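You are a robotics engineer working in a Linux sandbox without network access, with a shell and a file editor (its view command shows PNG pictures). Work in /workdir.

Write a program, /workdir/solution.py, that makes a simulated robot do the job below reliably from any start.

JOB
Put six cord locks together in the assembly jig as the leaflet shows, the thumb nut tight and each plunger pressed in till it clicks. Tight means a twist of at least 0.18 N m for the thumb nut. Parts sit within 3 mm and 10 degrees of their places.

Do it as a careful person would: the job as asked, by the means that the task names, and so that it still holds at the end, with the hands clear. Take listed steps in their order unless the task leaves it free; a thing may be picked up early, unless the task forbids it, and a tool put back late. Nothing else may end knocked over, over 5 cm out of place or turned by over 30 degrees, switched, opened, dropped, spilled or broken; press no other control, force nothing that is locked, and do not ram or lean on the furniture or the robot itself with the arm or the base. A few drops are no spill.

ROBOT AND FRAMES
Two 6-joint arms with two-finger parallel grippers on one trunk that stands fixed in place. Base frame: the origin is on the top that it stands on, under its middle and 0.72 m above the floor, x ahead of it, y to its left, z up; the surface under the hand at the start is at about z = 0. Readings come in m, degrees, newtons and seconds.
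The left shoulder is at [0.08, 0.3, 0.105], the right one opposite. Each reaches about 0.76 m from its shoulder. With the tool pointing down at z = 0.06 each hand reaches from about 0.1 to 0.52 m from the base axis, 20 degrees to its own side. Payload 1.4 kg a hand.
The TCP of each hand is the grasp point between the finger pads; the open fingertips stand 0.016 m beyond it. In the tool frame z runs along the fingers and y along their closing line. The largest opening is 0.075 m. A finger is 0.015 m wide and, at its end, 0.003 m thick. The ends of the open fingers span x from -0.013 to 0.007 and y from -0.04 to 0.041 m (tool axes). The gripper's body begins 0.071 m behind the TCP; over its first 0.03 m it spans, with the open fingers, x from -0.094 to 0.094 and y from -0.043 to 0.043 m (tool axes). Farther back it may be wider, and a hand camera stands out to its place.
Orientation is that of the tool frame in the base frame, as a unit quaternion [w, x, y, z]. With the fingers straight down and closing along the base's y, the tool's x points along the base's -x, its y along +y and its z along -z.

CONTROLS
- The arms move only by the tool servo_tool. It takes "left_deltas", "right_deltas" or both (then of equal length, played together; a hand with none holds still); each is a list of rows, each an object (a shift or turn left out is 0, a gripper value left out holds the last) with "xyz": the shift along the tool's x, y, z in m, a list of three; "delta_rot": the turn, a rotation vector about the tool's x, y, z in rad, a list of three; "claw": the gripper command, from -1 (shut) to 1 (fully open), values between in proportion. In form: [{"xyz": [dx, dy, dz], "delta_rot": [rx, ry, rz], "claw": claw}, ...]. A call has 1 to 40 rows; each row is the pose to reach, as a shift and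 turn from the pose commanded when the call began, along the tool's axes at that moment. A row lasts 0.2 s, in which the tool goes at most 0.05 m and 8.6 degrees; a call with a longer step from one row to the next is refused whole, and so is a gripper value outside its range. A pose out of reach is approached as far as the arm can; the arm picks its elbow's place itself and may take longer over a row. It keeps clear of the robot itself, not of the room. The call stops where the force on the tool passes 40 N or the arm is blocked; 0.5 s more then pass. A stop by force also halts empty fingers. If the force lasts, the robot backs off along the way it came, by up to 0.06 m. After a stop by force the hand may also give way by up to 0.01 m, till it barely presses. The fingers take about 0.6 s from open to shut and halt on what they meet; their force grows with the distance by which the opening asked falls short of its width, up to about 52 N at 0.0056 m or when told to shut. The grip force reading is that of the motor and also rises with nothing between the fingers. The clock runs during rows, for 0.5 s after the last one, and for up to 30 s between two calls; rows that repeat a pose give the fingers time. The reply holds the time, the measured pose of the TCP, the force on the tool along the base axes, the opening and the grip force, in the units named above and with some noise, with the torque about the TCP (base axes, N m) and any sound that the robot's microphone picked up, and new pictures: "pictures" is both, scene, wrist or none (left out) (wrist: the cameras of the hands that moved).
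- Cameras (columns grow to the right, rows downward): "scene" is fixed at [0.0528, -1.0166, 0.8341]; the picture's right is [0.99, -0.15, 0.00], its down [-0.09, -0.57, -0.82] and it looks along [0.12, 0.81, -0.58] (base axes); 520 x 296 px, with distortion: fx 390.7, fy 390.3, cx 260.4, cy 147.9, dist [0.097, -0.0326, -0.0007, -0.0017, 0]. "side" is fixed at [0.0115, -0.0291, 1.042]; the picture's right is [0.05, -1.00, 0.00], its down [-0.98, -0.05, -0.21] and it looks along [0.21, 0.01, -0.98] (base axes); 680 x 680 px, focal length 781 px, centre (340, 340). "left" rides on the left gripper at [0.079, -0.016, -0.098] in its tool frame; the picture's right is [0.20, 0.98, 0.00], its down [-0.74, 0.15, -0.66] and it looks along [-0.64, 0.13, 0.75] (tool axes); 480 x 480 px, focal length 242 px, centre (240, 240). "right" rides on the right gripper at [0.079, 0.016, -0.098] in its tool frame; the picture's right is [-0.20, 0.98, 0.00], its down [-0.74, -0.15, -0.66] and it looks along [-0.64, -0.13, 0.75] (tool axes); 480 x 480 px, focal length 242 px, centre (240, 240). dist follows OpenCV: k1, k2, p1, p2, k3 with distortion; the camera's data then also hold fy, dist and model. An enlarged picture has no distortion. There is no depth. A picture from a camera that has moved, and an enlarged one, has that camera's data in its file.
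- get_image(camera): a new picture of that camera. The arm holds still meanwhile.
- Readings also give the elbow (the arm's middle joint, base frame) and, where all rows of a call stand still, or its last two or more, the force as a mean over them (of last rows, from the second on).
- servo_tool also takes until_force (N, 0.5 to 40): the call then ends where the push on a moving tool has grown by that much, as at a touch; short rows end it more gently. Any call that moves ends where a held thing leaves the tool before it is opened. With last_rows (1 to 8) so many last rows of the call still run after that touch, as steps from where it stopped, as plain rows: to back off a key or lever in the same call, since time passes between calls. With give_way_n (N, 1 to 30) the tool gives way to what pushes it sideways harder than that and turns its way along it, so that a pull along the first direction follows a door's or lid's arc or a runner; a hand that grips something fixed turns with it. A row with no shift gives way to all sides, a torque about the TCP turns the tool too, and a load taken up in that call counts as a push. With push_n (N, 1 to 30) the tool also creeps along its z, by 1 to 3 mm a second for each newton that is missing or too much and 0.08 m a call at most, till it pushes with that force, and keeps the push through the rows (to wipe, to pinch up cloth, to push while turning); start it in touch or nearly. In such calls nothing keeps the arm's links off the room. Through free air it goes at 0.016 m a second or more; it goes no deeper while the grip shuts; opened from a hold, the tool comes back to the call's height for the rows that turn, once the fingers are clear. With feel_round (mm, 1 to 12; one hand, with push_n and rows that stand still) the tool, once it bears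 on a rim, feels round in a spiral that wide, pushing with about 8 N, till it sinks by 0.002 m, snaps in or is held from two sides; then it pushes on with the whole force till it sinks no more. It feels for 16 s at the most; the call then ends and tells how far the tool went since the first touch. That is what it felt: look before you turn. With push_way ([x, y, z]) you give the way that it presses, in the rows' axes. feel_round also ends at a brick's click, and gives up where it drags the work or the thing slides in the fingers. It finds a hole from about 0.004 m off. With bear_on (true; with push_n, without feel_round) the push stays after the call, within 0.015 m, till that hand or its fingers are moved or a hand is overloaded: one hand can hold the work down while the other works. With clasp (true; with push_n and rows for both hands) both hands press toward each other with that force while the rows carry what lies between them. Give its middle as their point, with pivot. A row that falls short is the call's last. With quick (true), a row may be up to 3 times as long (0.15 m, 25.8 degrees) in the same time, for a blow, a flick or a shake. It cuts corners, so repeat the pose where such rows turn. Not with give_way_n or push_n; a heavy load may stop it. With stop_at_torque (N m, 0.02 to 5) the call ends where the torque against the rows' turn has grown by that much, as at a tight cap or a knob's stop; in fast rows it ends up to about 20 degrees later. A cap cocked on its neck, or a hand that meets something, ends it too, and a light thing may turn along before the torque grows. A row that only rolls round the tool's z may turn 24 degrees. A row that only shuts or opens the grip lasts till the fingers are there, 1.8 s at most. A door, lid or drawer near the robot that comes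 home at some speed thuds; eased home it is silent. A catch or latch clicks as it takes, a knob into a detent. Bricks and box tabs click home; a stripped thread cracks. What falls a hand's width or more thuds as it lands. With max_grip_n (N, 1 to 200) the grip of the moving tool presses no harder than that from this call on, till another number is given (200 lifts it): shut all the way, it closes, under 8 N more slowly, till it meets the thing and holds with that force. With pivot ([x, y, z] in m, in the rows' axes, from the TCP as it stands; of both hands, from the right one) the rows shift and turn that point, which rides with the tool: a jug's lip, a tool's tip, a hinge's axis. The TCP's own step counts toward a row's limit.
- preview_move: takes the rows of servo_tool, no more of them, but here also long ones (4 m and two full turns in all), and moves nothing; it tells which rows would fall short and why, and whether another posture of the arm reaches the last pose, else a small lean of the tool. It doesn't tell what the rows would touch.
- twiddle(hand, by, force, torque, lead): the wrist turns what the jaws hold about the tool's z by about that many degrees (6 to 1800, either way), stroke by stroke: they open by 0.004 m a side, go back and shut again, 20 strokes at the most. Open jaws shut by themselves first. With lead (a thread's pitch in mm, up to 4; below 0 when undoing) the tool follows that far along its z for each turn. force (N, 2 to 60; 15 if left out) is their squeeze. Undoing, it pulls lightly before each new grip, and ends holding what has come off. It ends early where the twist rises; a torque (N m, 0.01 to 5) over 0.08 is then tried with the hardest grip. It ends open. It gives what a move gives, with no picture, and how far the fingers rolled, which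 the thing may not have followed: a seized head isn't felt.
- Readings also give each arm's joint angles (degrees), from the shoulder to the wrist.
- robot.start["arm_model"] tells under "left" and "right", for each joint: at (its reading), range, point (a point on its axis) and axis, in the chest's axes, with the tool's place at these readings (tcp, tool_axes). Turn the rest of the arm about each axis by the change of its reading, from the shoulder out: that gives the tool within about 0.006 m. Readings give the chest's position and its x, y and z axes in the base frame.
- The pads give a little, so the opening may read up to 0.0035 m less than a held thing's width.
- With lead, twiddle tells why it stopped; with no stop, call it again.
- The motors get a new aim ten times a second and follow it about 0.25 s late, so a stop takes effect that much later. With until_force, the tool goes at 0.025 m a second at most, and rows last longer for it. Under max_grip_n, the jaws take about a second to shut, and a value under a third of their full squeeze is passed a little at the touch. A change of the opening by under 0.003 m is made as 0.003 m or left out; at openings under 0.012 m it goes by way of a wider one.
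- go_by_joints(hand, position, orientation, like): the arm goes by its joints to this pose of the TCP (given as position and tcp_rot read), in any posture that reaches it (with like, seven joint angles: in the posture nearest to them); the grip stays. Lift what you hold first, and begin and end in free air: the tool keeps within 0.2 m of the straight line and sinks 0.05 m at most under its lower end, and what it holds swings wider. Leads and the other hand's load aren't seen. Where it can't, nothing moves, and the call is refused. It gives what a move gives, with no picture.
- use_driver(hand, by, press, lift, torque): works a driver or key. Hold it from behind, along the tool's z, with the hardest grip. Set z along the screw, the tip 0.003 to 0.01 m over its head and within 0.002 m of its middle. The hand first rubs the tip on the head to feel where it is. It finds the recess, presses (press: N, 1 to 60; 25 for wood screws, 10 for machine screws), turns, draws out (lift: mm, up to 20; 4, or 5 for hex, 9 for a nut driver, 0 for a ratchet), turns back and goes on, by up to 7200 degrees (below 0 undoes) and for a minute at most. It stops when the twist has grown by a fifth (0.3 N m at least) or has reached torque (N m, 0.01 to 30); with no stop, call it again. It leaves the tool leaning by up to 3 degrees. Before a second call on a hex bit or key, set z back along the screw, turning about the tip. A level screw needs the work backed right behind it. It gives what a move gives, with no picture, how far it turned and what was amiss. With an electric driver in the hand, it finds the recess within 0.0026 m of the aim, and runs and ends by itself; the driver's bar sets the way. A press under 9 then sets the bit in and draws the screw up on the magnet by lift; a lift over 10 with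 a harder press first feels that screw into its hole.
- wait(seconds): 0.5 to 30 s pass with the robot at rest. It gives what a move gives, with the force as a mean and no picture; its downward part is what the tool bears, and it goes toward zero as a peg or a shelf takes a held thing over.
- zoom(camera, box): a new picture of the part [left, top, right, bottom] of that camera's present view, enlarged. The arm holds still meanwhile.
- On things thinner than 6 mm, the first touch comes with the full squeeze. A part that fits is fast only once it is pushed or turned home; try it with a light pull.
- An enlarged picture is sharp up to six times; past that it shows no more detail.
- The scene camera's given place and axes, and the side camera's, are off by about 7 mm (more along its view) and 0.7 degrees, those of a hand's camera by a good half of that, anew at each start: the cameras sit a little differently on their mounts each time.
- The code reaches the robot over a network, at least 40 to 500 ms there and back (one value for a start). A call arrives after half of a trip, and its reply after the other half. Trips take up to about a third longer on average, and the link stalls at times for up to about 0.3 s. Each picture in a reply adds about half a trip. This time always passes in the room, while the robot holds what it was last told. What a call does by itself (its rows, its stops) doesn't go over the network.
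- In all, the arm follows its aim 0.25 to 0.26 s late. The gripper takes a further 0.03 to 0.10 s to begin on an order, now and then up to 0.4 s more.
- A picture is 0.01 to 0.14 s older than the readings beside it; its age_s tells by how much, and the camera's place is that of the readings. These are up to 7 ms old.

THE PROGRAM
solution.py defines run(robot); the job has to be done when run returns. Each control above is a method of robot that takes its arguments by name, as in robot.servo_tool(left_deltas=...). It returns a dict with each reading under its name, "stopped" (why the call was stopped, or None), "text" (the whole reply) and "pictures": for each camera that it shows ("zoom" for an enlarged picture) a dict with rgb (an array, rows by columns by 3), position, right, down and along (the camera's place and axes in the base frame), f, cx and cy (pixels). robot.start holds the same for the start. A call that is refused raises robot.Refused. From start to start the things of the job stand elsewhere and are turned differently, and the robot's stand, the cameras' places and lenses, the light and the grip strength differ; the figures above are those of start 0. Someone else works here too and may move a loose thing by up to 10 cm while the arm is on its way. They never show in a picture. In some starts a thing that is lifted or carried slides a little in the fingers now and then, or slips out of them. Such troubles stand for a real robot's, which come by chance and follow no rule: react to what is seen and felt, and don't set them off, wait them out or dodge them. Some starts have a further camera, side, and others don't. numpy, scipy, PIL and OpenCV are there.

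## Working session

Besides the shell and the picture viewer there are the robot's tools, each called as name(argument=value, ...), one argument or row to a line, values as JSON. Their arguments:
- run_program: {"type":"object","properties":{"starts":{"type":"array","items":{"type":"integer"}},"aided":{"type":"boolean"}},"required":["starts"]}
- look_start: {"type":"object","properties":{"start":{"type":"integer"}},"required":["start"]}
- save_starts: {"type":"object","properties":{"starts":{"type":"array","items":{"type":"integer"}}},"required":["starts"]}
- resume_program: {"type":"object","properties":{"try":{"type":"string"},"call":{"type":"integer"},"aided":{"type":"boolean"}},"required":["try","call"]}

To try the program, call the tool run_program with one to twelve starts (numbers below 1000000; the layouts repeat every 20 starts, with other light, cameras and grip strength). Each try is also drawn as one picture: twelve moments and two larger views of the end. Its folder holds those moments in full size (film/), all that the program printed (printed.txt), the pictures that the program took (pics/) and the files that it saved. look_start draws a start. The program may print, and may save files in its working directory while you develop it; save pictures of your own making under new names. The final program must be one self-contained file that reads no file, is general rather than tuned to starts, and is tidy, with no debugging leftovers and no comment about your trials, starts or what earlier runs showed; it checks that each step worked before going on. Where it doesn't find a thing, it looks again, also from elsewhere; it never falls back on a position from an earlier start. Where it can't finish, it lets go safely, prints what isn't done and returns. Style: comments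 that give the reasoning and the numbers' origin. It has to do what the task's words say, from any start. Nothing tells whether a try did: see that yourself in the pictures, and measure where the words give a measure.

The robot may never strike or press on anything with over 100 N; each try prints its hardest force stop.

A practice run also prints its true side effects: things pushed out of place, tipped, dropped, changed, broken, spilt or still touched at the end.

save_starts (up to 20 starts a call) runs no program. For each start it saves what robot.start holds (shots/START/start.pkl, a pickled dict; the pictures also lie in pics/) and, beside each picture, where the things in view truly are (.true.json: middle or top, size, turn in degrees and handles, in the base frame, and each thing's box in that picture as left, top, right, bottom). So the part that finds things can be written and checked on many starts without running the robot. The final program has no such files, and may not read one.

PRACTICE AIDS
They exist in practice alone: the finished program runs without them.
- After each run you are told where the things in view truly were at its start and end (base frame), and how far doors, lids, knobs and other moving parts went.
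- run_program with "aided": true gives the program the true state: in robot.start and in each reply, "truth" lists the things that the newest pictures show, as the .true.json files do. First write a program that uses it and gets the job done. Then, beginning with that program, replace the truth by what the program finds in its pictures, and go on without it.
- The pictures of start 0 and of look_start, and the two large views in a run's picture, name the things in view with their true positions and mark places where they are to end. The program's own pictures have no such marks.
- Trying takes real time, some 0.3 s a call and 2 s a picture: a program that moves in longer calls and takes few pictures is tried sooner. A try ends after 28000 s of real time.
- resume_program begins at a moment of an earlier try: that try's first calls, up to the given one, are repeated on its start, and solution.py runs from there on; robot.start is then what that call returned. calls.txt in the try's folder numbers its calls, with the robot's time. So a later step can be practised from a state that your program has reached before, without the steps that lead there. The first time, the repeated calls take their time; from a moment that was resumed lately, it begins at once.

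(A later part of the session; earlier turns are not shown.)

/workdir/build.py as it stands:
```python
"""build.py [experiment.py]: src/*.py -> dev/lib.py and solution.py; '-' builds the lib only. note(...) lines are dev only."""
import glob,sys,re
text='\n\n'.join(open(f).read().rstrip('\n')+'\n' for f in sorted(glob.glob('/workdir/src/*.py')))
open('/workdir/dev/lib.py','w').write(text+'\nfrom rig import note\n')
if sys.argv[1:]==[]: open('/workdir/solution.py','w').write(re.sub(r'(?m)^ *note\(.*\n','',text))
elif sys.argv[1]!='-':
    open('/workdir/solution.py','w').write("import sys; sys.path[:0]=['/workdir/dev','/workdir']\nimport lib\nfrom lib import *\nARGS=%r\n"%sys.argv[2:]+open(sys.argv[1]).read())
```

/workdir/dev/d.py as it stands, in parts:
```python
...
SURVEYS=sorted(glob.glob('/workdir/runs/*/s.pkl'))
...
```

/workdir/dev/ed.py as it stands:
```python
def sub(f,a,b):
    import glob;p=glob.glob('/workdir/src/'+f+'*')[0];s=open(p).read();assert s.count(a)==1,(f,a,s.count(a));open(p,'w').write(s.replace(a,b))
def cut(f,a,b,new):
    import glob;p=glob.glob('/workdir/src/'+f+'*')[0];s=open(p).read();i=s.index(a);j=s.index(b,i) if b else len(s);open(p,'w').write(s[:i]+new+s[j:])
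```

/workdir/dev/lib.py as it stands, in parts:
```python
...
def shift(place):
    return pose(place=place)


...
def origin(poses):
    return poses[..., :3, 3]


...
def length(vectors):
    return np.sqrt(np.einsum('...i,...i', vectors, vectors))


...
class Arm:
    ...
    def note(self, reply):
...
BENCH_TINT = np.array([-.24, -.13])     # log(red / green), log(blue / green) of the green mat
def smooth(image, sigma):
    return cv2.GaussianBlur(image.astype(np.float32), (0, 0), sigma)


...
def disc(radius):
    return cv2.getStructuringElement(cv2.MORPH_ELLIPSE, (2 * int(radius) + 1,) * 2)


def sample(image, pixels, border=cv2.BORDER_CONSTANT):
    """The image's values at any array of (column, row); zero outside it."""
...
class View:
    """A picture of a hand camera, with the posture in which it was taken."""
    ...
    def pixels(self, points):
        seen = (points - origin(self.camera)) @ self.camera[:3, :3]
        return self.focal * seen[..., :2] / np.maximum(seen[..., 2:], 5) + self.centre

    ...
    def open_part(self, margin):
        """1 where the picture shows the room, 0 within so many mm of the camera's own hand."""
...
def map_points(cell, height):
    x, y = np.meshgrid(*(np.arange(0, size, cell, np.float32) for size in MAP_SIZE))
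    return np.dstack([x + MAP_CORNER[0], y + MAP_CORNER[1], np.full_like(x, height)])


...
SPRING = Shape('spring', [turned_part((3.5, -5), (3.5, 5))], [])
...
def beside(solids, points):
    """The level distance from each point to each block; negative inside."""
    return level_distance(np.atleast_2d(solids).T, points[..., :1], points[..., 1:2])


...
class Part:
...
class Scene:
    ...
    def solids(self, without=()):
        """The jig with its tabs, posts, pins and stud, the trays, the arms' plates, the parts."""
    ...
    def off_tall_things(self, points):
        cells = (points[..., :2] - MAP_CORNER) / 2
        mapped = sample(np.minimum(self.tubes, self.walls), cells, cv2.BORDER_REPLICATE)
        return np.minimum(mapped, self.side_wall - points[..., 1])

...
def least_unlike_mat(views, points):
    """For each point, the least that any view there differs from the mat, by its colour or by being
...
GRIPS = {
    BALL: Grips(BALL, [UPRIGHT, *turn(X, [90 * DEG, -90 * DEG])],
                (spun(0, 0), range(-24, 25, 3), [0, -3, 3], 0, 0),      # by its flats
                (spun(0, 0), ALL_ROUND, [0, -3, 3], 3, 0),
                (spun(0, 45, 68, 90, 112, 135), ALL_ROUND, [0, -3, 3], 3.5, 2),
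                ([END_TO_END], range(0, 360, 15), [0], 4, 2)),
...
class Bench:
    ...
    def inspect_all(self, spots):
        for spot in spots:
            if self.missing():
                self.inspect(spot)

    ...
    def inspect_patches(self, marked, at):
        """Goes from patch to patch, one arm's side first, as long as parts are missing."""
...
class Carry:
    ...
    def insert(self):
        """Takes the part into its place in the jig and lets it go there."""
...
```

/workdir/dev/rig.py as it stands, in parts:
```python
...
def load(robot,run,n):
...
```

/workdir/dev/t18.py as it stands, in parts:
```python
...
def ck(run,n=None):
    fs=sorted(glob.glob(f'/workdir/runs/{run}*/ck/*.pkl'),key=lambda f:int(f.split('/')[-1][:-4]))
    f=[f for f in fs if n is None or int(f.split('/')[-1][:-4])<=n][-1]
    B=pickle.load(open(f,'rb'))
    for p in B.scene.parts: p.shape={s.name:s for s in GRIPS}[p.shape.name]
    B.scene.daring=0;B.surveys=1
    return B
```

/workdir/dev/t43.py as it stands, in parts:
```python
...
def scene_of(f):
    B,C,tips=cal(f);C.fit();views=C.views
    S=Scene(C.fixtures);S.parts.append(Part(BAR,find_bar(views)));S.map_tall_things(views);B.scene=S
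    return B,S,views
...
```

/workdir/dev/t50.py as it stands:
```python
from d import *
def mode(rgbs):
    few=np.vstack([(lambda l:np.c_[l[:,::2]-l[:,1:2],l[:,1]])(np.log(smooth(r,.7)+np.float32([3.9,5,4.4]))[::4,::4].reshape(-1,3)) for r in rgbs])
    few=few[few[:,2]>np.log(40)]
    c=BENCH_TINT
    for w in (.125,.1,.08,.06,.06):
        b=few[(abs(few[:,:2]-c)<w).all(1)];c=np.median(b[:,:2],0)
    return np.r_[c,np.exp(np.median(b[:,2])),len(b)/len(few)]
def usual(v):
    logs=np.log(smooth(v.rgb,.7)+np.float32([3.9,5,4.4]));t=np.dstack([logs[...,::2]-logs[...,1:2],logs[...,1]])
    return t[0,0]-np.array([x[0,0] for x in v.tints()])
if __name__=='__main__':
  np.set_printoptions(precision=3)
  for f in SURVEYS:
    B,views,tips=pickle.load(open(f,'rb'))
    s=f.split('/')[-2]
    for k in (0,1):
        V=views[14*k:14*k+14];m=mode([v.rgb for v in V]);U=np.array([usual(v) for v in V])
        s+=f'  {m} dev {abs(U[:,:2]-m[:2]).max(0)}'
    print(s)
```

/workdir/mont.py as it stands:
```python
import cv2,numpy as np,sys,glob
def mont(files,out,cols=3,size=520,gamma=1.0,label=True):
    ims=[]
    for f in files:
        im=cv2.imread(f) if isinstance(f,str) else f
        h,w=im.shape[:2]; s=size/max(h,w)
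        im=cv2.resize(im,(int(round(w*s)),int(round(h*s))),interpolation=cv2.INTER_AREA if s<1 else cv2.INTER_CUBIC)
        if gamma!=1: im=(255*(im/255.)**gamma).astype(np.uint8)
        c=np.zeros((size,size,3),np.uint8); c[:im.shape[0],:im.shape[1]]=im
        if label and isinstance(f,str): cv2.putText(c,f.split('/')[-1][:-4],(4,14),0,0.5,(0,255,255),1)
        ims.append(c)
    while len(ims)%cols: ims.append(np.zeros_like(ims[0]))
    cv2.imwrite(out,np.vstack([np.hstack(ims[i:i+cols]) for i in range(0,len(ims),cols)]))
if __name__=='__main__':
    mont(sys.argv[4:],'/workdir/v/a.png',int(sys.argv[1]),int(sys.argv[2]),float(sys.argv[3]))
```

```bash
cd /workdir/dev && ls ../runs/044_start226/pics | head -8; cat > t51.py <<'E'
from t50 import *
import os
def logs_of(rgb,sigma):
    l=np.log(smooth(rgb,sigma)+np.float32([3.9,5,4.4]));return np.dstack([l[...,::2]-l[...,1:2],l[...,1]])
def mat_in(t,expected,within):
    few=t[::4,::4].reshape(-1,3)
    b=few[(abs(few[:,:2]-expected[:2])<within).all(1)&(few[:,2]>np.log(40))]
    return np.median(b,0) if len(b)>200 else expected
def first(rgb):
    t=logs_of(rgb,2).reshape(-1,3)
    b=t[(abs(t[:,0]+t[:,1]+.41)<.17)&(abs(t[:,0]-t[:,1]+.11)<.45)&(t[:,2]>np.log(40))]
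    return np.median(b,0),len(b)/len(t)
np.set_printoptions(precision=3)
seen=set()
for f in SURVEYS[::-1]:
    s=f.split('/')[-2]
    if s[4:] in seen: continue
    seen.add(s[4:])
    if not os.path.exists(f[:-5]+'pics/000_left.png'): continue
    B,views,tips=pickle.load(open(f,'rb'))
    for k,h in enumerate(('left','right')):
        V=views[14*k:14*k+14];m=mode([v.rgb for v in V]);m[2]=np.log(m[2])
        e,share=first(cv2.imread(f[:-5]+f'pics/000_{h}.png')[...,::-1])
        s+=f'  {e-m[:3]} {share:.2f}'
    print(s)
E
python3 t51.py; cat ../src/d_arm.py
```

```text
000_left.json
000_left.png
000_right.json
000_right.png
000_scene.json
000_scene.png
000_side.json
000_side.png
044_start238  [-0.009 -0.001 -0.025] 0.41  [-0.003  0.004 -0.086] 0.30
044_start237  [-0.016  0.001 -0.011] 0.43  [0.011 0.003 0.019] 0.30
044_start235  [-0.007 -0.003 -0.002] 0.43  [0.005 0.005 0.062] 0.33
044_start234  [-0.007  0.002 -0.005] 0.42  [ 0.01  -0.001 -0.151] 0.31
044_start233  [-0.01  -0.002 -0.042] 0.43  [ 0.005 -0.004 -0.106] 0.31
044_start230  [ 0.003 -0.006  0.042] 0.45  [0.011 0.009 0.013] 0.28
044_start229  [-0.004 -0.005 -0.036] 0.38  [ 0.004  0.012 -0.015] 0.29
044_start228  [-0.008  0.     0.014] 0.42  [0.012 0.001 0.035] 0.31
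044_start227  [-0.003 -0.003  0.07 ] 0.42  [ 0.004 -0.001 -0.191] 0.32
044_start226  [-0.005  0.002  0.091] 0.44  [-0.009  0.001 -0.124] 0.27
044_start224  [-0.004 -0.005 -0.111] 0.39  [ 0.003  0.011 -0.061] 0.29
044_start222  [-0.015  0.001 -0.055] 0.47  [ 0.007  0.008 -0.136] 0.30
042_start236  [-0.006 -0.004  0.012] 0.43  [ 0.006 -0.    -0.145] 0.32
042_start232  [-0.003 -0.001  0.101] 0.44  [0.    0.008 0.006] 0.35
042_start231  [-0.004  0.003  0.033] 0.48  [ 0.004 -0.006 -0.125] 0.32
042_start225  [-0.007  0.002  0.045] 0.41  [ 0.004 -0.002 -0.117] 0.31
042_start223  [-0.011 -0.005  0.005] 0.40  [ 0.006 -0.004 -0.18 ] 0.34
042_start221  [-0.01   0.005 -0.013] 0.42  [-0.008  0.009  0.029] 0.30
042_start220  [-0.01  -0.     0.023] 0.41  [-0.008 -0.    -0.154] 0.34
036_start219  [-0.008 -0.001 -0.005] 0.42  [0.009 0.004 0.003] 0.32
036_start218  [-0.02  -0.003  0.032] 0.40  [-0.009  0.006 -0.139] 0.30
036_start217  [-0.008 -0.    -0.013] 0.42  [ 0.01  -0.    -0.044] 0.31
036_start216  [-0.005  0.003 -0.003] 0.42  [ 0.001  0.003 -0.054] 0.32
036_start215  [-0.008  0.    -0.017] 0.44  [0.002 0.002 0.01 ] 0.33
036_start214  [-0.008  0.001  0.017] 0.42  [ 0.01   0.001 -0.09 ] 0.31
036_start213  [-0.007 -0.003  0.016] 0.43  [ 0.003  0.    -0.291] 0.29
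036_start212  [-0.011 -0.001 -0.048] 0.44  [-0.005  0.004 -0.078] 0.35
035_start211  [-0.001  0.003  0.113] 0.49  [ 0.006 -0.009 -0.108] 0.33
035_start210  [-0.004  0.001 -0.006] 0.46  [ 0.005  0.008 -0.065] 0.32
035_start209  [-0.002  0.005  0.08 ] 0.39  [-0.001  0.011  0.04 ] 0.31
035_start208  [-0.01  -0.001 -0.013] 0.42  [0.017 0.002 0.058] 0.30
035_start207  [-0.005 -0.002  0.037] 0.44  [ 0.006 -0.001 -0.095] 0.29
035_start206  [-0.019  0.003 -0.073] 0.42  [-0.011  0.009 -0.064] 0.30
# ---------------------------------------------------------------------------------------------
# One arm: where it truly is, how it moves, what its camera sees
# ---------------------------------------------------------------------------------------------

class Trouble(Exception):
    """A step did not work; the caller looks again and has another go."""

    def __init__(self, what, gravity=1):
        super().__init__(what)
        self.gravity = gravity      # how much patience it uses up


# What separates the true arm from its readings, as expected values and spreads. In order: the
# foot's tilt and shift, the joints' zeros, their sag per N m of the arm's own weight, the fingers'
# shift from the wrist, and the camera's tilt and shift on its mount.
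FOOT, ZEROS, SAG, HAND, MOUNT = slice(0, 6), slice(6, 12), slice(12, 18), slice(18, 21), slice(21, 27)
USUAL_ERRORS = np.r_[np.zeros(12), np.array([0, .045, .04, .5, 1.2, 0]) * DEG, np.zeros(9)]
ERROR_SPREAD = np.r_[[DEG] * 3, [3] * 3, np.array([.5, .6, .6, 2.5, 2.5, 2.5]) * DEG,
                     np.array([.01, .035, .06, .35, .7, .01]) * DEG, [1.5] * 3, [DEG] * 3, 4, 4, 8]
GIVE = np.array([.15, .15, .15, 2.8, 2.8, 2.8]) * DEG   # per N m, from the readings while pressing
YAW_PLAY = .14 * DEG    # the first joint's backlash either way, which no reading shows
# Rough masses (kg) and their places for links 2 to 6; the sag figures take up their scale.
LINK_MASSES = [(1.47, [20, 0, 237]), (.98, [140, 0, 420]), (.47, [300, 0, 375]),
               (.4, [265, 0, 350]), (.6, [265, 0, 270])]
PARKED = np.array([8, -20, 15, -15, 0, 0]) * DEG
FOCAL, PICTURE = 242.1, 480
CAMERA_PLACES = {'left': [78.6, -16.6, -97.7], 'right': [78.45, 15.95, -99.3]}    # as the pictures give them


def weight_torques(joints):
    links = link_poses(joints)
    torques, load, moment = np.zeros_like(joints), 0, 0
    for k in range(5, 0, -1):
        mass, place = LINK_MASSES[k - 1]
        load, moment = load + mass, moment + mass * carry(links[k], place)[..., 0, :]
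        lever = moment - load * carry(links[k], JOINT_POINTS[k])[..., 0, :]
        axis = links[k][..., :3, :3] @ JOINT_AXES[k]
        torques[..., k] = 9.81e-3 * (axis[..., 1] * lever[..., 0] - axis[..., 0] * lever[..., 1])
    return torques


def give_under_push(joints):
    """How far each joint gives way for each newton that pushes the fingertips up. They lie 44 mm
    off the soft wrist's axis, so a plain push down would swing them aside."""
    steps = np.eye(6) * 1e-3
    return GIVE * carry(forward(joints + steps) - forward(joints), TIP * Z)[:, 0, 2]


class Arm:
    def __init__(self, robot, hand):
        self.robot, self.hand, self.side = robot, hand, SIDE[hand]
        s = self.side
        self.mirror = np.array([s, 1, 1, 1, s, s])
        self.foot = shift([60, 300 * s, 0])
        axes = [[.2029 * s, -.7386, -.6429], [.9792, .153 * s, .1332 * s], [0, -.6566, .7543]]
        self.given_mount = pose(Rotation.from_matrix(axes).as_matrix(), CAMERA_PLACES[hand])
        self.errors = USUAL_ERRORS.copy()
        self.refused, self.bumps = [], []   # postures that the robot turned down, or was stopped in
        self.lag = np.zeros(3)              # what the short moves since the last long one fell short by
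        self.heard_click = False
        self.note(robot.start)
        self.aim = self.read    # where the last command would bring a free hand, as read

    # -- true poses from readings, and back --

    def tool_at(self, joints, errors=None):
        errors = self.errors if errors is None else errors
        true = joints + errors[ZEROS] + errors[SAG] * weight_torques(joints)
        return self.foot @ nudge(errors[FOOT]) @ forward(true) @ shift(errors[HAND])

    def joints_for(self, tools):
        foot, hand = self.foot @ nudge(self.errors[FOOT]), shift(self.errors[HAND])
        true = backward(inverse(foot) @ tools @ inverse(hand)) - self.errors[ZEROS]
        return true - self.errors[SAG] * weight_torques(true)

    def mount(self, errors=None):
        return self.given_mount @ nudge((self.errors if errors is None else errors)[MOUNT])

    @property
    def tool(self):
        return self.tool_at(self.joints)

    def note(self, reply):
        self.reply = reply
        w, x, y, z = reply[self.hand + '_tcp_rot']
        self.read = pose(Rotation.from_quat([x, y, z, w]).as_matrix(),
                         np.array(reply[self.hand + '_position']) * 1000)
        self.joints = backward(inverse(self.foot) @ self.read)
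        self.gap = reply[self.hand + '_finger_gap'] * 1000
        self.force = reply[self.hand + '_contact_force'][2]     # upward, and about the upright
        self.twist = reply[self.hand + '_wrist_torque'][2]
        text = reply.get('text', '')
        self.stopped = reply.get('stopped') or 'out of reach' in text
        self.heard_click |= bool(re.search('heard:.*(snap|click)', text))

    # -- moving --

    def rows(self, path):
        steps = inverse(self.aim) @ self.foot @ forward(path)
        spins = rotation_vector(steps)
        for before, spin in zip(spins, spins[1:]):
            if length(spin - before) > np.pi:       # past half a turn it goes on the same way round
                spin -= 2 * np.pi * unit(spin)
        return [{'xyz': (origin(step) / 1000).tolist(), 'delta_rot': spin.tolist()}
                for step, spin in zip(steps, spins)]

    def servo(self, rows, **options):
        try:
            self.note(self.robot.servo_tool(**{self.hand + '_deltas': rows}, **options))
        except self.robot.Refused as refusal:
            raise Trouble(f'a move was refused: {refusal}') from refusal

    def send(self, path, gap=None, **options):
        """Plays rows of joint angles. The aim follows the command, touching or not."""
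        rows = self.rows(path)
        if gap is not None:
            rows[-1]['claw'] = 2 * gap / WIDEST - 1
        self.servo(rows, **options)
        self.aim = self.read if self.stopped else self.foot @ forward(path[-1])

    def allows(self, path):
        """Near its own body the robot has the last word; what it turns down is remembered."""
        if body_room(self, path).min() > SURELY_CLEAR:
            return True
        path = path[::-(len(path) // 40 + 1)][::-1]
        answer = self.robot.preview_move(**{self.hand + '_deltas': self.rows(path)})['text']
        if short := re.search(r'fall short: row (\d+)', answer):
            self.refused.append(path[int(short[1]) - 1])
        return not short

    def allows_posture(self, joints):
        parked = PARKED * self.mirror
        way = np.vstack([np.linspace(self.joints, parked, 9)[1:], np.linspace(parked, joints, 25)[1:]])
        if body_room(self, joints[None])[0] > SURELY_CLEAR or self.allows(way):
            return True
        self.refused.append(joints)
        return False

    def follow(self, path, gap=None, **options):
        """Goes through free air. Calls are kept short, so that none turns by half a turn."""
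        pieces = np.array_split(path, (len(path) + 19) // 20)
        self.lag = np.zeros(3)
        for piece in pieces:
            came = np.vstack([self.joints, piece])
            self.send(piece, **(dict(options, gap=gap) if piece is pieces[-1] else {}))
            if 'left the tool' in self.reply['text']:
                raise Trouble(f'a part has slipped out of the {self.hand} hand')
            if self.stopped or length(origin(self.aim) - origin(self.read)) > 12:
                self.bumps.append(self.joints)
                aimed = backward(inverse(self.foot) @ self.aim)
                self.send(came[abs(came - aimed).max(1).argmin()::-1])
                raise Trouble(f'the {self.hand} arm was held up', 3)
            self.aim = self.read

    def reach(self, tool, gap=None, step=12):
        """A short straight move. It goes by the difference from the reading, so that it also takes
        out what the soft joints have left undone. If that adds up, the hand is pressing on something."""
        change = inverse(self.tool) @ tool
        count = 1 + int(max(length(origin(change)) / step, length(rotation_vector(change)) / (6 * DEG)))
        path = self.joints_for(between(self.tool, tool, count))
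        if joint_room(path).min() < -DEG or not self.allows(path):
            raise Trouble(f"the {self.hand} arm can't get there")
        self.send(path, gap)
        self.lag += origin(self.aim) - origin(self.read)
        self.aim = self.read
        note('lag', self.lag)
        if self.stopped or length(self.lag) > 6:
            if not self.stopped:
                self.aim = shift(self.lag) @ self.read
            self.lag = np.zeros(3)
            raise Trouble(f'something is in the way of the {self.hand} hand')

    def ease(self):
        """Stops pressing."""
        self.aim, self.lag = shift(self.lag) @ self.read, np.zeros(3)
        self.send(self.joints[None])

    def close_in(self, tool, attempt):
        """Each new aim scatters the hand by half a millimetre, so later corrections go part way."""
        self.reach(between(self.tool, tool, min(attempt + 1, 2))[0])

    def settle(self, tool, within):
        for attempt in range(5):
            if length(origin(self.tool) - origin(tool)) > within:
                self.close_in(tool, attempt)

    def set_fingers(self, gap, squeeze=200):
        self.servo([{'claw': 2 * gap / WIDEST - 1}], max_grip_n=squeeze)

    def view(self, box=None):
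        """A new picture, or an enlarged part of one."""
        if box is None:
            return View(self, self.robot.get_image(camera=self.hand)['pictures'][self.hand])
        return View(self, self.robot.zoom(camera=self.hand, box=box)['pictures']['zoom'])

    def close_up(self, point, across=0):
        """An enlarged picture (six times at most) that shows so many mm around a point."""
        x, y, z = carry(inverse(self.tool @ self.mount()), point)[0]
        size = int(np.clip(across * FOCAL * length(np.array([x, y, z])) / z ** 2, PICTURE / 6, PICTURE))
        left, top = np.clip(FOCAL * np.array([x, y]) / z + (PICTURE - size) / 2, 0, PICTURE - size)
        return self.view(box=[int(left), int(top), int(left) + size, int(top) + size])


def joint_steps(first, last):
    """Rows from one posture to another, eased at both ends and within 50 mm and 8.6 degrees."""
    tools = forward(np.linspace(first, last, 13))
    shifted = length(np.diff(origin(tools), axis=0)).max() / 45
    turned = length(rotation_vector(inverse(tools[:-1]) @ tools[1:])).max() / (7.8 * DEG)
    speeds = np.r_[.2, .5, np.ones(int(12 * max(shifted, turned))), .5, .2, .05]
    return first + np.cumsum(speeds)[:, None] / speeds.sum() * (last - first)
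```

```bash
cd /workdir && cp -r src src_bak_044 && python3 - <<'E'
import sys; sys.path.insert(0,'dev')
from ed import sub,cut
sub('e_',"""BENCH_TINT = np.array([-.24, -.13])     # log(red / green), log(blue / green) of the green mat


def smooth(""","""def smooth(""")
sub('e_',"""def ramp(values""","""def tints_of(rgb, sigma):
    \"\"\"Red over green, blue over green, and green, as logarithms. Black counts as the mat's colour.\"\"\"
    logs = np.log(smooth(rgb, sigma) + np.float32([3.9, 5, 4.4]))
    return np.dstack([logs[..., ::2] - logs[..., 1:2], logs[..., 1]])


def mat_tints(rgb):
    \"\"\"How the green mat looks to one camera. A colour cast trades red for blue and keeps their sum.\"\"\"
    tints = tints_of(np.asarray(rgb), 2)
    red, blue, light = cv2.split(tints)
    return np.median(tints[(abs(red + blue + .41) < .17) & (abs(red - blue + .11) < .45) & (light > DIM)], 0)


def ramp(values""")
sub('e_',"""def smooth(""","""DIM = np.log(40)    # darker pixels have no colour to go by


def smooth(""")
sub('e_',"self.arm, self.gap = arm, arm.gap","self.arm, self.gap, self.mat = arm, arm.gap, arm.mat")
sub('e_',"""        logs = np.log(smooth(self.rgb, sigma) + np.float32([3.9, 5, 4.4]))   # black counts as mat
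        tints = np.dstack([logs[..., ::2] - logs[..., 1:2], logs[..., 1]])
        few = tints[::4, ::4].reshape(-1, 3)
        bench = few[(abs(few[:, :2] - BENCH_TINT) < .125).all(1) & (few[:, 2] > np.log(40))]
        usual = np.median(bench, 0) if len(bench) > 200 else np.r_[BENCH_TINT, np.log(100)]
        return cv2.split(tints - usual.astype(np.float32))""","""        tints = tints_of(self.rgb, sigma)
        few = tints[::4, ::4].reshape(-1, 3)
        mat = few[(abs(few - self.mat)[:, :2] < .125).all(1) & (few[:, 2] > DIM)]
        return cv2.split(tints - (np.median(mat, 0) if len(mat) > 200 else self.mat))""")
sub('d_',"""        self.heard_click = False
        self.note(robot.start)""","""        self.heard_click = False
        self.mat = mat_tints(robot.start['pictures'][hand]['rgb'])
        self.note(robot.start)""")
E
python3 build.py - && cat >> dev/d.py <<'E'
View.mat=Arm.mat=np.float32([-.26,-.15,4.7])
_cal=cal
def cal(f):
    import os
    B,C,tips=_cal(f)
    for a in B.arms:
        p=f[:-5]+f'pics/000_{a.hand}.png'
        if 'mat' not in a.__dict__ and os.path.exists(p):
            a.mat=mat_tints(cv2.imread(p)[...,::-1])
            for v in C.views:
                if v.arm is a: v.mat=a.mat
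    return B,C,tips
E
cat dev/t18.py | head -30; cd dev && python3 t43.py 044_start226 044_start227
```

```text
from d import *
def ck(run,n=None):
    fs=sorted(glob.glob(f'/workdir/runs/{run}*/ck/*.pkl'),key=lambda f:int(f.split('/')[-1][:-4]))
    f=[f for f in fs if n is None or int(f.split('/')[-1][:-4])<=n][-1]
    B=pickle.load(open(f,'rb'))
    for p in B.scene.parts: p.shape={s.name:s for s in GRIPS}[p.shape.name]
    B.scene.daring=0;B.surveys=1
    return B
```

View /workdir/v/a.png

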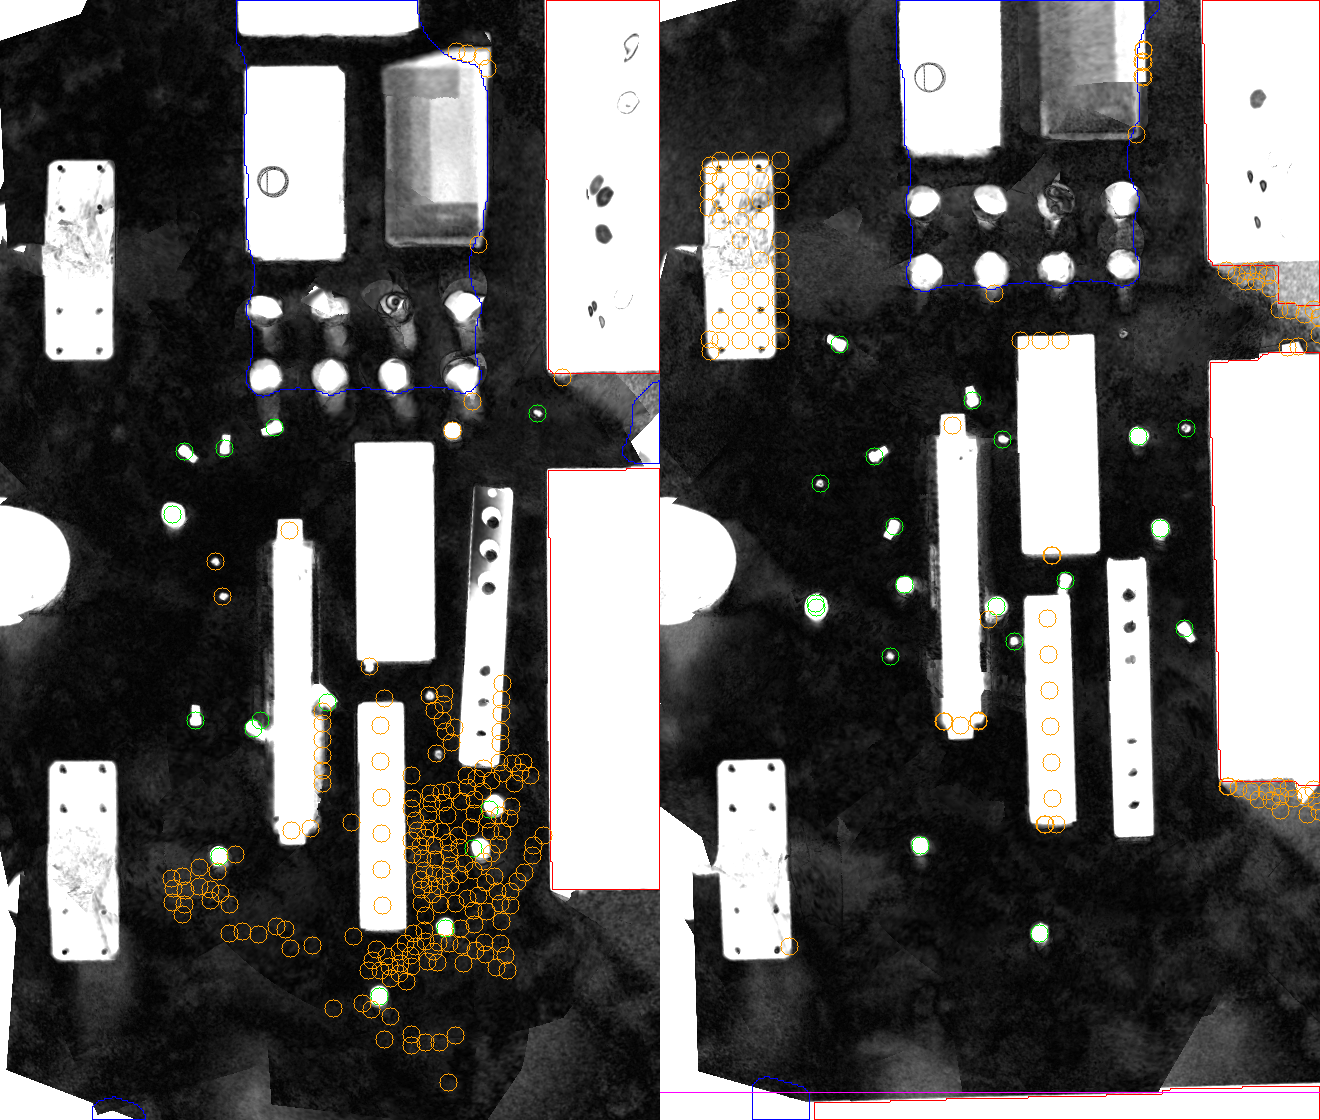

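```bash
cd /workdir/dev && cat > t52.py <<'E'
from t43 import *
import re,os
lib.note=lambda *a,**k:None
seen=set();os.makedirs('/workdir/sc',exist_ok=True)
for f in SURVEYS[::-1]:
    s=f.split('/')[-2]
    if s[4:] in seen: continue
    seen.add(s[4:])
    if hash(0)==0 and len(seen)%2!=int(sys.argv[1]): continue
    try: B,S,views=scene_of(f)
    except Trouble as e: print(s,e);continue
    try: parts=ck(s,min(int(x.split('/')[-1][:-4]) for x in glob.glob(f[:-5]+'ck/*'))).scene.parts
    except Exception as e: parts=[]
    for v in views: v.arm=None
    pickle.dump((S,views,[(p.shape.name,p.place) for p in parts]),open(f'/workdir/sc/{s}.pkl','wb'))
    print(s,len(parts),flush=True)
E
export OMP_NUM_THREADS=1; (python3 t52.py 0 > /tmp/a0 &  python3 t52.py 1 > /tmp/a1; wait); cat /tmp/a0 /tmp/a1 | sort | tr '\n' ';'; df -h /workdir | tail -1
```

```text
033_start203 20;034_start201 20;034_start202 20;034_start204 20;034_start205 20;035_start206 20;035_start207 20;035_start208 20;035_start209 20;035_start210 20;035_start211 20;036_start212 20;036_start213 20;036_start214 20;036_start215 20;036_start216 20;036_start217 20;036_start218 20;036_start219 20;042_start220 20;042_start221 20;042_start223 20;042_start225 20;042_start231 20;042_start232 20;042_start236 20;044_start222 20;044_start224 20;044_start226 0;044_start227 19;044_start228 20;044_start229 20;044_start230 20;044_start233 20;044_start234 20;044_start235 20;044_start237 20;044_start238 20;/dev/vda        252G   21G   61G  26% /
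```

```bash
cd /workdir/dev && cat > t53.py <<'E'
from d import *
SH={s.name:s for s in GRIPS}
def load(f):
    S,views,parts=pickle.load(open(f,'rb'))
    S.parts=[Part(SH[n],T) for n,T in parts]
    if '227' in f: S.parts.append(Part(SPRING,shift([433,-227,5])))
    return S,views
def specks(views,points,z):
    total=weights=1e-9;least=np.ones(points.shape[:2],np.float32)
    for v in views:
        red,blue,light=v.tints()
        px=v.pixels(points);d=length(points-origin(v.camera))
        op=sample(v.open_part(3),px)*(d<420)
        op=cv2.erode(op.astype(np.float32),disc(8))
        g=sample(np.minimum(np.hypot(red,blue),.3),px)
        g=smooth(g,1.8);g=g-cv2.morphologyEx(g,cv2.MORPH_OPEN,np.ones((15,15)))
        w=op*(250/d)**4
        total=total+w*g;weights=weights+w
        least=np.where(op>.99,np.minimum(least,g),least)
    least[least==1]=0
    return (total/(weights+.01)).astype(np.float32),least
if __name__=='__main__':
  np.set_printoptions(precision=3)
  for f in sorted(glob.glob('/workdir/sc/*.pkl'))[int(sys.argv[1])::2]:
    if '226' in f: continue
    S,views=load(f);P=map_points(1,4)
    u=least_unlike_mat(views,P);u[u>.95]=0
    a=smooth(np.minimum(u,.3),1.8);a=a-cv2.morphologyEx(a,cv2.MORPH_OPEN,np.ones((15,15)))
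    b,c=specks(views,P,4)
    x,y=P[...,0],P[...,1]
    ok=(S.off_tall_things(P)>3)&(x<540)&((x>118)|(abs(abs(y)-300)>125))&(length(P)>58)&(x>10)
    s=f[-7:-4]
    for m in (a,b,c):
        true=np.sort([m[length(P[...,:2]-p.middle[:2])<5].max() for p in S.parts if p.shape is SPRING])[:2]
        pk=(m==cv2.dilate(m,disc(9)))&(m>.005)&ok
        pts=P[pk];val=m[pk][beside(S.solids(),pts).min(1)>2.5]
        s+=f' | {true} {np.sort(val)[::-1][[0,4,14]]}'
    print(s,flush=True)
E
export OMP_NUM_THREADS=1; (python3 t53.py 0 > /tmp/a0 &  python3 t53.py 1 > /tmp/a1; wait); cat /tmp/a0 /tmp/a1 | sort
```

```text
201 | [0.153 0.159] [0.091 0.027 0.017] | [0.168 0.181] [0.087 0.025 0.016] | [0.11  0.156] [0.028 0.017 0.014]
202 | [0.114 0.137] [0.177 0.06  0.018] | [0.092 0.149] [0.045 0.028 0.017] | [0.001 0.121] [0.023 0.014 0.011]
203 | [0.091 0.093] [0.073 0.062 0.023] | [0.096 0.13 ] [0.038 0.025 0.014] | [0.074 0.078] [0.021 0.013 0.011]
204 | [0.099 0.126] [0.184 0.036 0.02 ] | [0.119 0.134] [0.039 0.024 0.016] | [0.   0.07] [0.031 0.016 0.012]
205 | [0.098 0.13 ] [0.214 0.039 0.019] | [0.156 0.164] [0.165 0.049 0.02 ] | [0.104 0.12 ] [0.15  0.017 0.012]
206 | [0.085 0.107] [0.22  0.052 0.025] | [0.129 0.14 ] [0.134 0.041 0.021] | [0.056 0.092] [0.14  0.022 0.016]
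207 | [0.129 0.153] [0.054 0.035 0.014] | [0.122 0.182] [0.043 0.025 0.014] | [0.092 0.154] [0.02  0.014 0.012]
208 | [0.121 0.143] [0.134 0.059 0.029] | [0.139 0.16 ] [0.102 0.025 0.015] | [0.05  0.125] [0.106 0.015 0.013]
209 | [0.092 0.123] [0.207 0.042 0.025] | [0.138 0.148] [0.039 0.026 0.018] | [0.103 0.109] [0.059 0.018 0.015]
210 | [0.123 0.138] [0.201 0.065 0.025] | [0.157 0.167] [0.098 0.037 0.024] | [0.114 0.127] [0.101 0.021 0.015]
211 | [0.008 0.091] [0.128 0.022 0.015] | [0.007 0.143] [0.054 0.031 0.016] | [0.004 0.101] [0.02  0.015 0.013]
212 | [0.104 0.12 ] [0.055 0.034 0.015] | [0.098 0.153] [0.038 0.021 0.015] | [0.005 0.096] [0.047 0.013 0.01 ]
213 | [0.084 0.088] [0.177 0.04  0.021] | [0.124 0.134] [0.142 0.041 0.02 ] | [0.078 0.1  ] [0.135 0.022 0.015]
214 | [0.013 0.107] [0.04  0.035 0.019] | [0.011 0.142] [0.057 0.03  0.021] | [0.003 0.106] [0.044 0.019 0.017]
215 | [0.012 0.091] [0.153 0.043 0.024] | [0.008 0.15 ] [0.045 0.025 0.015] | [0.009 0.072] [0.041 0.018 0.013]
216 | [0.003 0.067] [0.262 0.041 0.022] | [0.01  0.121] [0.252 0.03  0.017] | [0.    0.086] [0.251 0.017 0.013]
217 | [0.12  0.124] [0.048 0.037 0.018] | [0.125 0.141] [0.094 0.034 0.019] | [0.008 0.133] [0.109 0.017 0.014]
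218 | [0.012 0.05 ] [0.107 0.034 0.02 ] | [0.005 0.063] [0.031 0.022 0.015] | [0.002 0.04 ] [0.021 0.012 0.011]
219 | [0.118 0.131] [0.073 0.051 0.015] | [0.139 0.171] [0.05  0.03  0.015] | [0.121 0.138] [0.036 0.017 0.013]
220 | [0.004 0.123] [0.089 0.062 0.019] | [0.004 0.153] [0.07  0.034 0.021] | [0.    0.081] [0.033 0.021 0.013]
221 | [0.146 0.148] [0.243 0.032 0.019] | [0.16  0.181] [0.209 0.024 0.016] | [0.096 0.143] [0.194 0.016 0.013]
222 | [0.131 0.134] [0.172 0.061 0.02 ] | [0.078 0.148] [0.051 0.033 0.021] | [0.006 0.107] [0.039 0.016 0.014]
223 | [0.098 0.123] [0.242 0.052 0.024] | [0.13  0.137] [0.234 0.04  0.017] | [0.093 0.096] [0.212 0.014 0.011]
224 | [0.145 0.147] [0.198 0.055 0.019] | [0.144 0.147] [0.039 0.03  0.018] | [0.002 0.103] [0.03  0.019 0.015]
225 | [0.103 0.125] [0.126 0.038 0.018] | [0.167 0.172] [0.063 0.033 0.016] | [0.106 0.116] [0.113 0.016 0.012]
227 | [0.052 0.119] [0.063 0.034 0.017] | [0.068 0.147] [0.038 0.027 0.015] | [0.057 0.092] [0.027 0.015 0.011]
228 | [0.136 0.152] [0.147 0.06  0.028] | [0.144 0.173] [0.107 0.029 0.015] | [0.042 0.127] [0.111 0.018 0.012]
229 | [0.088 0.116] [0.212 0.04  0.016] | [0.104 0.144] [0.129 0.038 0.02 ] | [0.079 0.102] [0.115 0.026 0.014]
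230 | [0.114 0.147] [0.173 0.063 0.016] | [0.149 0.164] [0.085 0.031 0.019] | [0.098 0.099] [0.113 0.015 0.012]
231 | [0.007 0.078] [0.15  0.026 0.016] | [0.003 0.137] [0.051 0.026 0.017] | [0.   0.08] [0.022 0.016 0.014]
232 | [0.112 0.129] [0.095 0.039 0.02 ] | [0.105 0.158] [0.045 0.032 0.021] | [0.025 0.118] [0.041 0.021 0.017]
233 | [0.098 0.099] [0.049 0.033 0.016] | [0.133 0.134] [0.108 0.046 0.015] | [0.092 0.096] [0.111 0.014 0.012]
234 | [0.011 0.107] [0.052 0.037 0.021] | [0.011 0.124] [0.126 0.035 0.015] | [0.003 0.069] [0.128 0.015 0.013]
235 | [0.006 0.097] [0.054 0.038 0.02 ] | [0.008 0.156] [0.039 0.024 0.02 ] | [0.003 0.106] [0.023 0.02  0.016]
236 | [0.005 0.065] [0.043 0.027 0.019] | [0.013 0.126] [0.057 0.027 0.018] | [0.    0.101] [0.069 0.02  0.015]
237 | [0.099 0.113] [0.102 0.055 0.025] | [0.118 0.147] [0.062 0.054 0.025] | [0.021 0.115] [0.124 0.024 0.02 ]
238 | [0.011 0.129] [0.063 0.046 0.02 ] | [0.006 0.134] [0.059 0.02  0.016] | [0.    0.076] [0.023 0.018 0.015]
```

```bash
cd /workdir && python3 - <<'E'
import sys; sys.path.insert(0,'dev')
from ed import sub,cut
sub('k_',"""        self.inspect_patches((unlike > .085) & (aside > 20) & likely, near)
""","""        self.inspect_patches((unlike > .085) & (aside > 20) & likely, near)
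        self.inspect_patches((specks(unlike) > (.018 if everywhere else .035)) & (aside > 3) & likely, near)
""")
sub('k_',"""class Bench:""","""def specks(unlike):
    \"\"\"How far each small spot stands out from what is around it. The mat shows through a spring.\"\"\"
    rise = cv2.morphologyEx(smooth(np.minimum(unlike, .3), 1.8), cv2.MORPH_TOPHAT, np.ones((15, 15)))
    return cv2.dilate(rise * (rise == cv2.dilate(rise, disc(9))), disc(3))


class Bench:""")
sub('k_',"""        self.inspect_all(spots[beside(solids, spots).min(1) < 12])""","""        spots = spots[beside(solids, spots).min(1) < 12]
        self.inspect_all(sorted(spots, key=lambda spot: spot[0] < 118))     # the arms' plates last""")
E
grep -h " head " runs/04*/log.txt runs/036*/log.txt | awk '{printf "%s/%s ", $3,$4}' | tr ' ' '\n' | sort -t/ -k2 -n | tr '\n' ' '; echo; W=150 ./lg 044_start228 1070 1125; W=150 ./lg 044_start234 1135 1215 'lag|press'
```

```text
19.00/0.04 20.50/0.07 18.00/0.11 18.00/0.13 18.00/0.13 18.00/0.13 18.00/0.14 18.00/0.14 18.00/0.14 18.00/0.14 18.00/0.15 18.00/0.15 18.00/0.15 20.25/0.15 18.00/0.17 26.50/0.25 21.00/0.26 20.50/0.37 22.50/0.38 22.75/0.44 22.75/0.45 24.00/0.46 22.25/0.48 23.00/0.48 23.50/0.49 21.25/0.50 23.25/0.51 24.25/0.51 20.75/0.53 21.50/0.53 21.50/0.53 22.75/0.53 23.00/0.53 23.50/0.53 21.25/0.54 21.25/0.54 21.50/0.54 22.75/0.54 21.00/0.55 21.75/0.55 23.00/0.55 23.50/0.55 20.75/0.57 22.00/0.57 22.25/0.57 22.50/0.57 23.00/0.57 20.50/0.58 20.75/0.58 20.75/0.58 21.00/0.58 21.75/0.58 22.25/0.58 22.50/0.58 23.00/0.58 23.00/0.58 23.50/0.58 21.50/0.59 21.50/0.59 23.25/0.59 21.00/0.60 21.50/0.60 22.50/0.60 22.75/0.60 22.75/0.60 23.50/0.60 21.50/0.61 21.75/0.61 21.75/0.61 22.00/0.61 22.00/0.61 23.25/0.61 23.75/0.61 21.00/0.62 21.75/0.62 21.75/0.62 22.00/0.62 22.25/0.62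 22.25/0.62 22.50/0.62 22.50/0.62 22.75/0.62 23.00/0.62 23.50/0.62 24.00/0.62 20.75/0.63 21.00/0.63 21.00/0.63 21.00/0.63 21.75/0.63 22.25/0.63 22.25/0.63 23.00/0.63 23.00/0.63 24.00/0.63 24.00/0.63 21.25/0.64 22.00/0.64 22.25/0.64 22.50/0.64 22.50/0.64 22.50/0.64 23.00/0.64 23.25/0.64 22.50/0.65 23.00/0.65 23.00/0.65 23.00/0.65 23.25/0.65 20.25/0.66 21.25/0.66 21.75/0.66 22.00/0.66 22.25/0.66 22.50/0.66 22.75/0.66 22.75/0.66 23.25/0.66 23.50/0.66 23.50/0.66 23.50/0.66 21.25/0.67 21.50/0.67 22.75/0.67 23.00/0.67 23.50/0.67 23.50/0.67 23.75/0.67 21.50/0.68 21.75/0.68 21.75/0.68 22.00/0.68 23.50/0.68 23.50/0.68 24.00/0.68 21.25/0.69 21.50/0.69 21.50/0.69 21.50/0.69 21.75/0.69 22.00/0.69 22.75/0.69 23.00/0.69 23.50/0.69 21.25/0.70 21.50/0.70 22.25/0.70 22.50/0.70 22.75/0.70 22.75/0.70 22.75/0.70 23.00/0.70 23.00/0.70 24.00/0.70 21.00/0.71 21.25/0.71 21.50/0.71 22.25/0.71 22.50/0.71 23.00/0.71 23.50/0.71 20.50/0.72 21.00/0.72 21.00/0.72 21.25/0.72 21.50/0.72 21.50/0.72 22.00/0.72 22.25/0.72 22.25/0.72 22.50/0.72 22.50/0.72 22.75/0.72 21.25/0.73 21.75/0.73 22.50/0.73 23.00/0.73 23.50/0.73 21.00/0.74 21.50/0.74 20.75/0.75 21.00/0.75 21.50/0.75 21.50/0.75 21.50/0.75 21.75/0.75 21.75/0.75 22.50/0.75 23.00/0.75 23.50/0.75 21.25/0.76 21.50/0.76 21.50/0.76 21.75/0.76 22.25/0.76 22.25/0.76 22.50/0.76 22.50/0.76 22.75/0.76 21.00/0.77 21.50/0.77 21.75/0.77 22.00/0.77 22.00/0.77 22.00/0.77 22.00/0.77 23.00/0.77 23.25/0.77 20.75/0.78 20.75/0.78 21.00/0.78 21.50/0.78 21.50/0.78 21.75/0.78 21.75/0.78 22.00/0.78 22.00/0.78 22.00/0.78 22.25/0.78 23.00/0.78 23.50/0.78 20.00/0.79 21.00/0.79 21.50/0.79 21.75/0.79 21.75/0.79 22.00/0.79 22.00/0.79 22.50/0.79 22.50/0.79 22.50/0.79 22.75/0.79 22.75/0.79 23.25/0.79 21.00/0.80 21.50/0.80 21.75/0.80 21.75/0.80 22.00/0.80 22.00/0.80 22.00/0.80 22.25/0.80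 22.25/0.80 22.25/0.80 22.50/0.80 22.50/0.80 22.50/0.80 22.75/0.80 22.75/0.80 23.00/0.80 21.25/0.81 21.50/0.81 21.75/0.81 21.75/0.81 21.75/0.81 21.75/0.81 21.75/0.81 22.00/0.81 22.00/0.81 22.00/0.81 22.00/0.81 22.25/0.81 22.25/0.81 22.25/0.81 22.75/0.81 22.75/0.81 22.75/0.81 23.00/0.81 23.25/0.81 23.25/0.81 24.00/0.81 21.50/0.82 22.00/0.82 22.25/0.82 22.25/0.82 22.50/0.82 22.50/0.82 22.50/0.82 22.75/0.82 23.00/0.82 23.25/0.82 23.25/0.82 22.25/0.83 22.25/0.83 22.50/0.83 22.75/0.83 23.75/0.83 23.75/0.83 20.75/0.84 21.00/0.84 21.75/0.84 22.25/0.84 22.50/0.84 23.25/0.84 21.75/0.85 23.25/0.85 23.00/0.86 23.25/0.86 22.25/0.87 22.75/0.87 23.25/0.87 
1070 lag [0.89 0.82 1.35]
1071 line [-0.93 0.85 -0.74] [0.07 -0.09 -0.02]
1072 lag [0. 1.39 0.57]
1073 line [0.16 -0.82 1.07] [-0.24 -0.16 -0.04]
1074 lag [-0.01 1.81 0.76]
1075 line [0.17 -0.8 0.14] [0.11 -0.05 -0.07]
1076 lag [-0.27 2.4 0.46]
1077 line [0.26 -0.85 0.36] [0.11 -0.03 -0.07]
1078 lag [-0.78 1.63 0.44]
1079 line [0.29 -0.04 0.15] [0.18 0.03 -0.04]
1080 at [0.28 -0.75 0.13] 0.70
1082 lag [-0.2 1.06 1.2 ]
1085 head 21.00 0.26
1087 inspect [277.32 53.47 34.13] 30.00 ('plunger', ([278.75, 56.17, 40.6 ]), (179.0), np.float64(0.25))
1087 TROUBLE the plunger hasn't stayed as it was put
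1087 move plunger [278.75 56.17 40.6 ] 49.87 left False [0. -0. -1.]
1088 move plunger [278.75 56.17 40.6 ] 50.25 left False [0. -0. -1.]
1093 track 0.51 0.30 [-7.02 3.27 -3.96]
1094 lag [0.67 -0.37 1.55]
1207 TROUBLE the plunger hasn't stayed as it was put
1207 move plunger [208.5 -143.69 6.05] 29.46 left False [-0.99 0. 0.1 ]
1212 track 0.43 0.12 [-0.78 6.42 -0.74]
1213 lag [1.56 -0.65 0.26]
1214 track 0.47 0.17 [-5.93 2.38 1.11]
1215 lag [2.52 -0.81 0.51]
```

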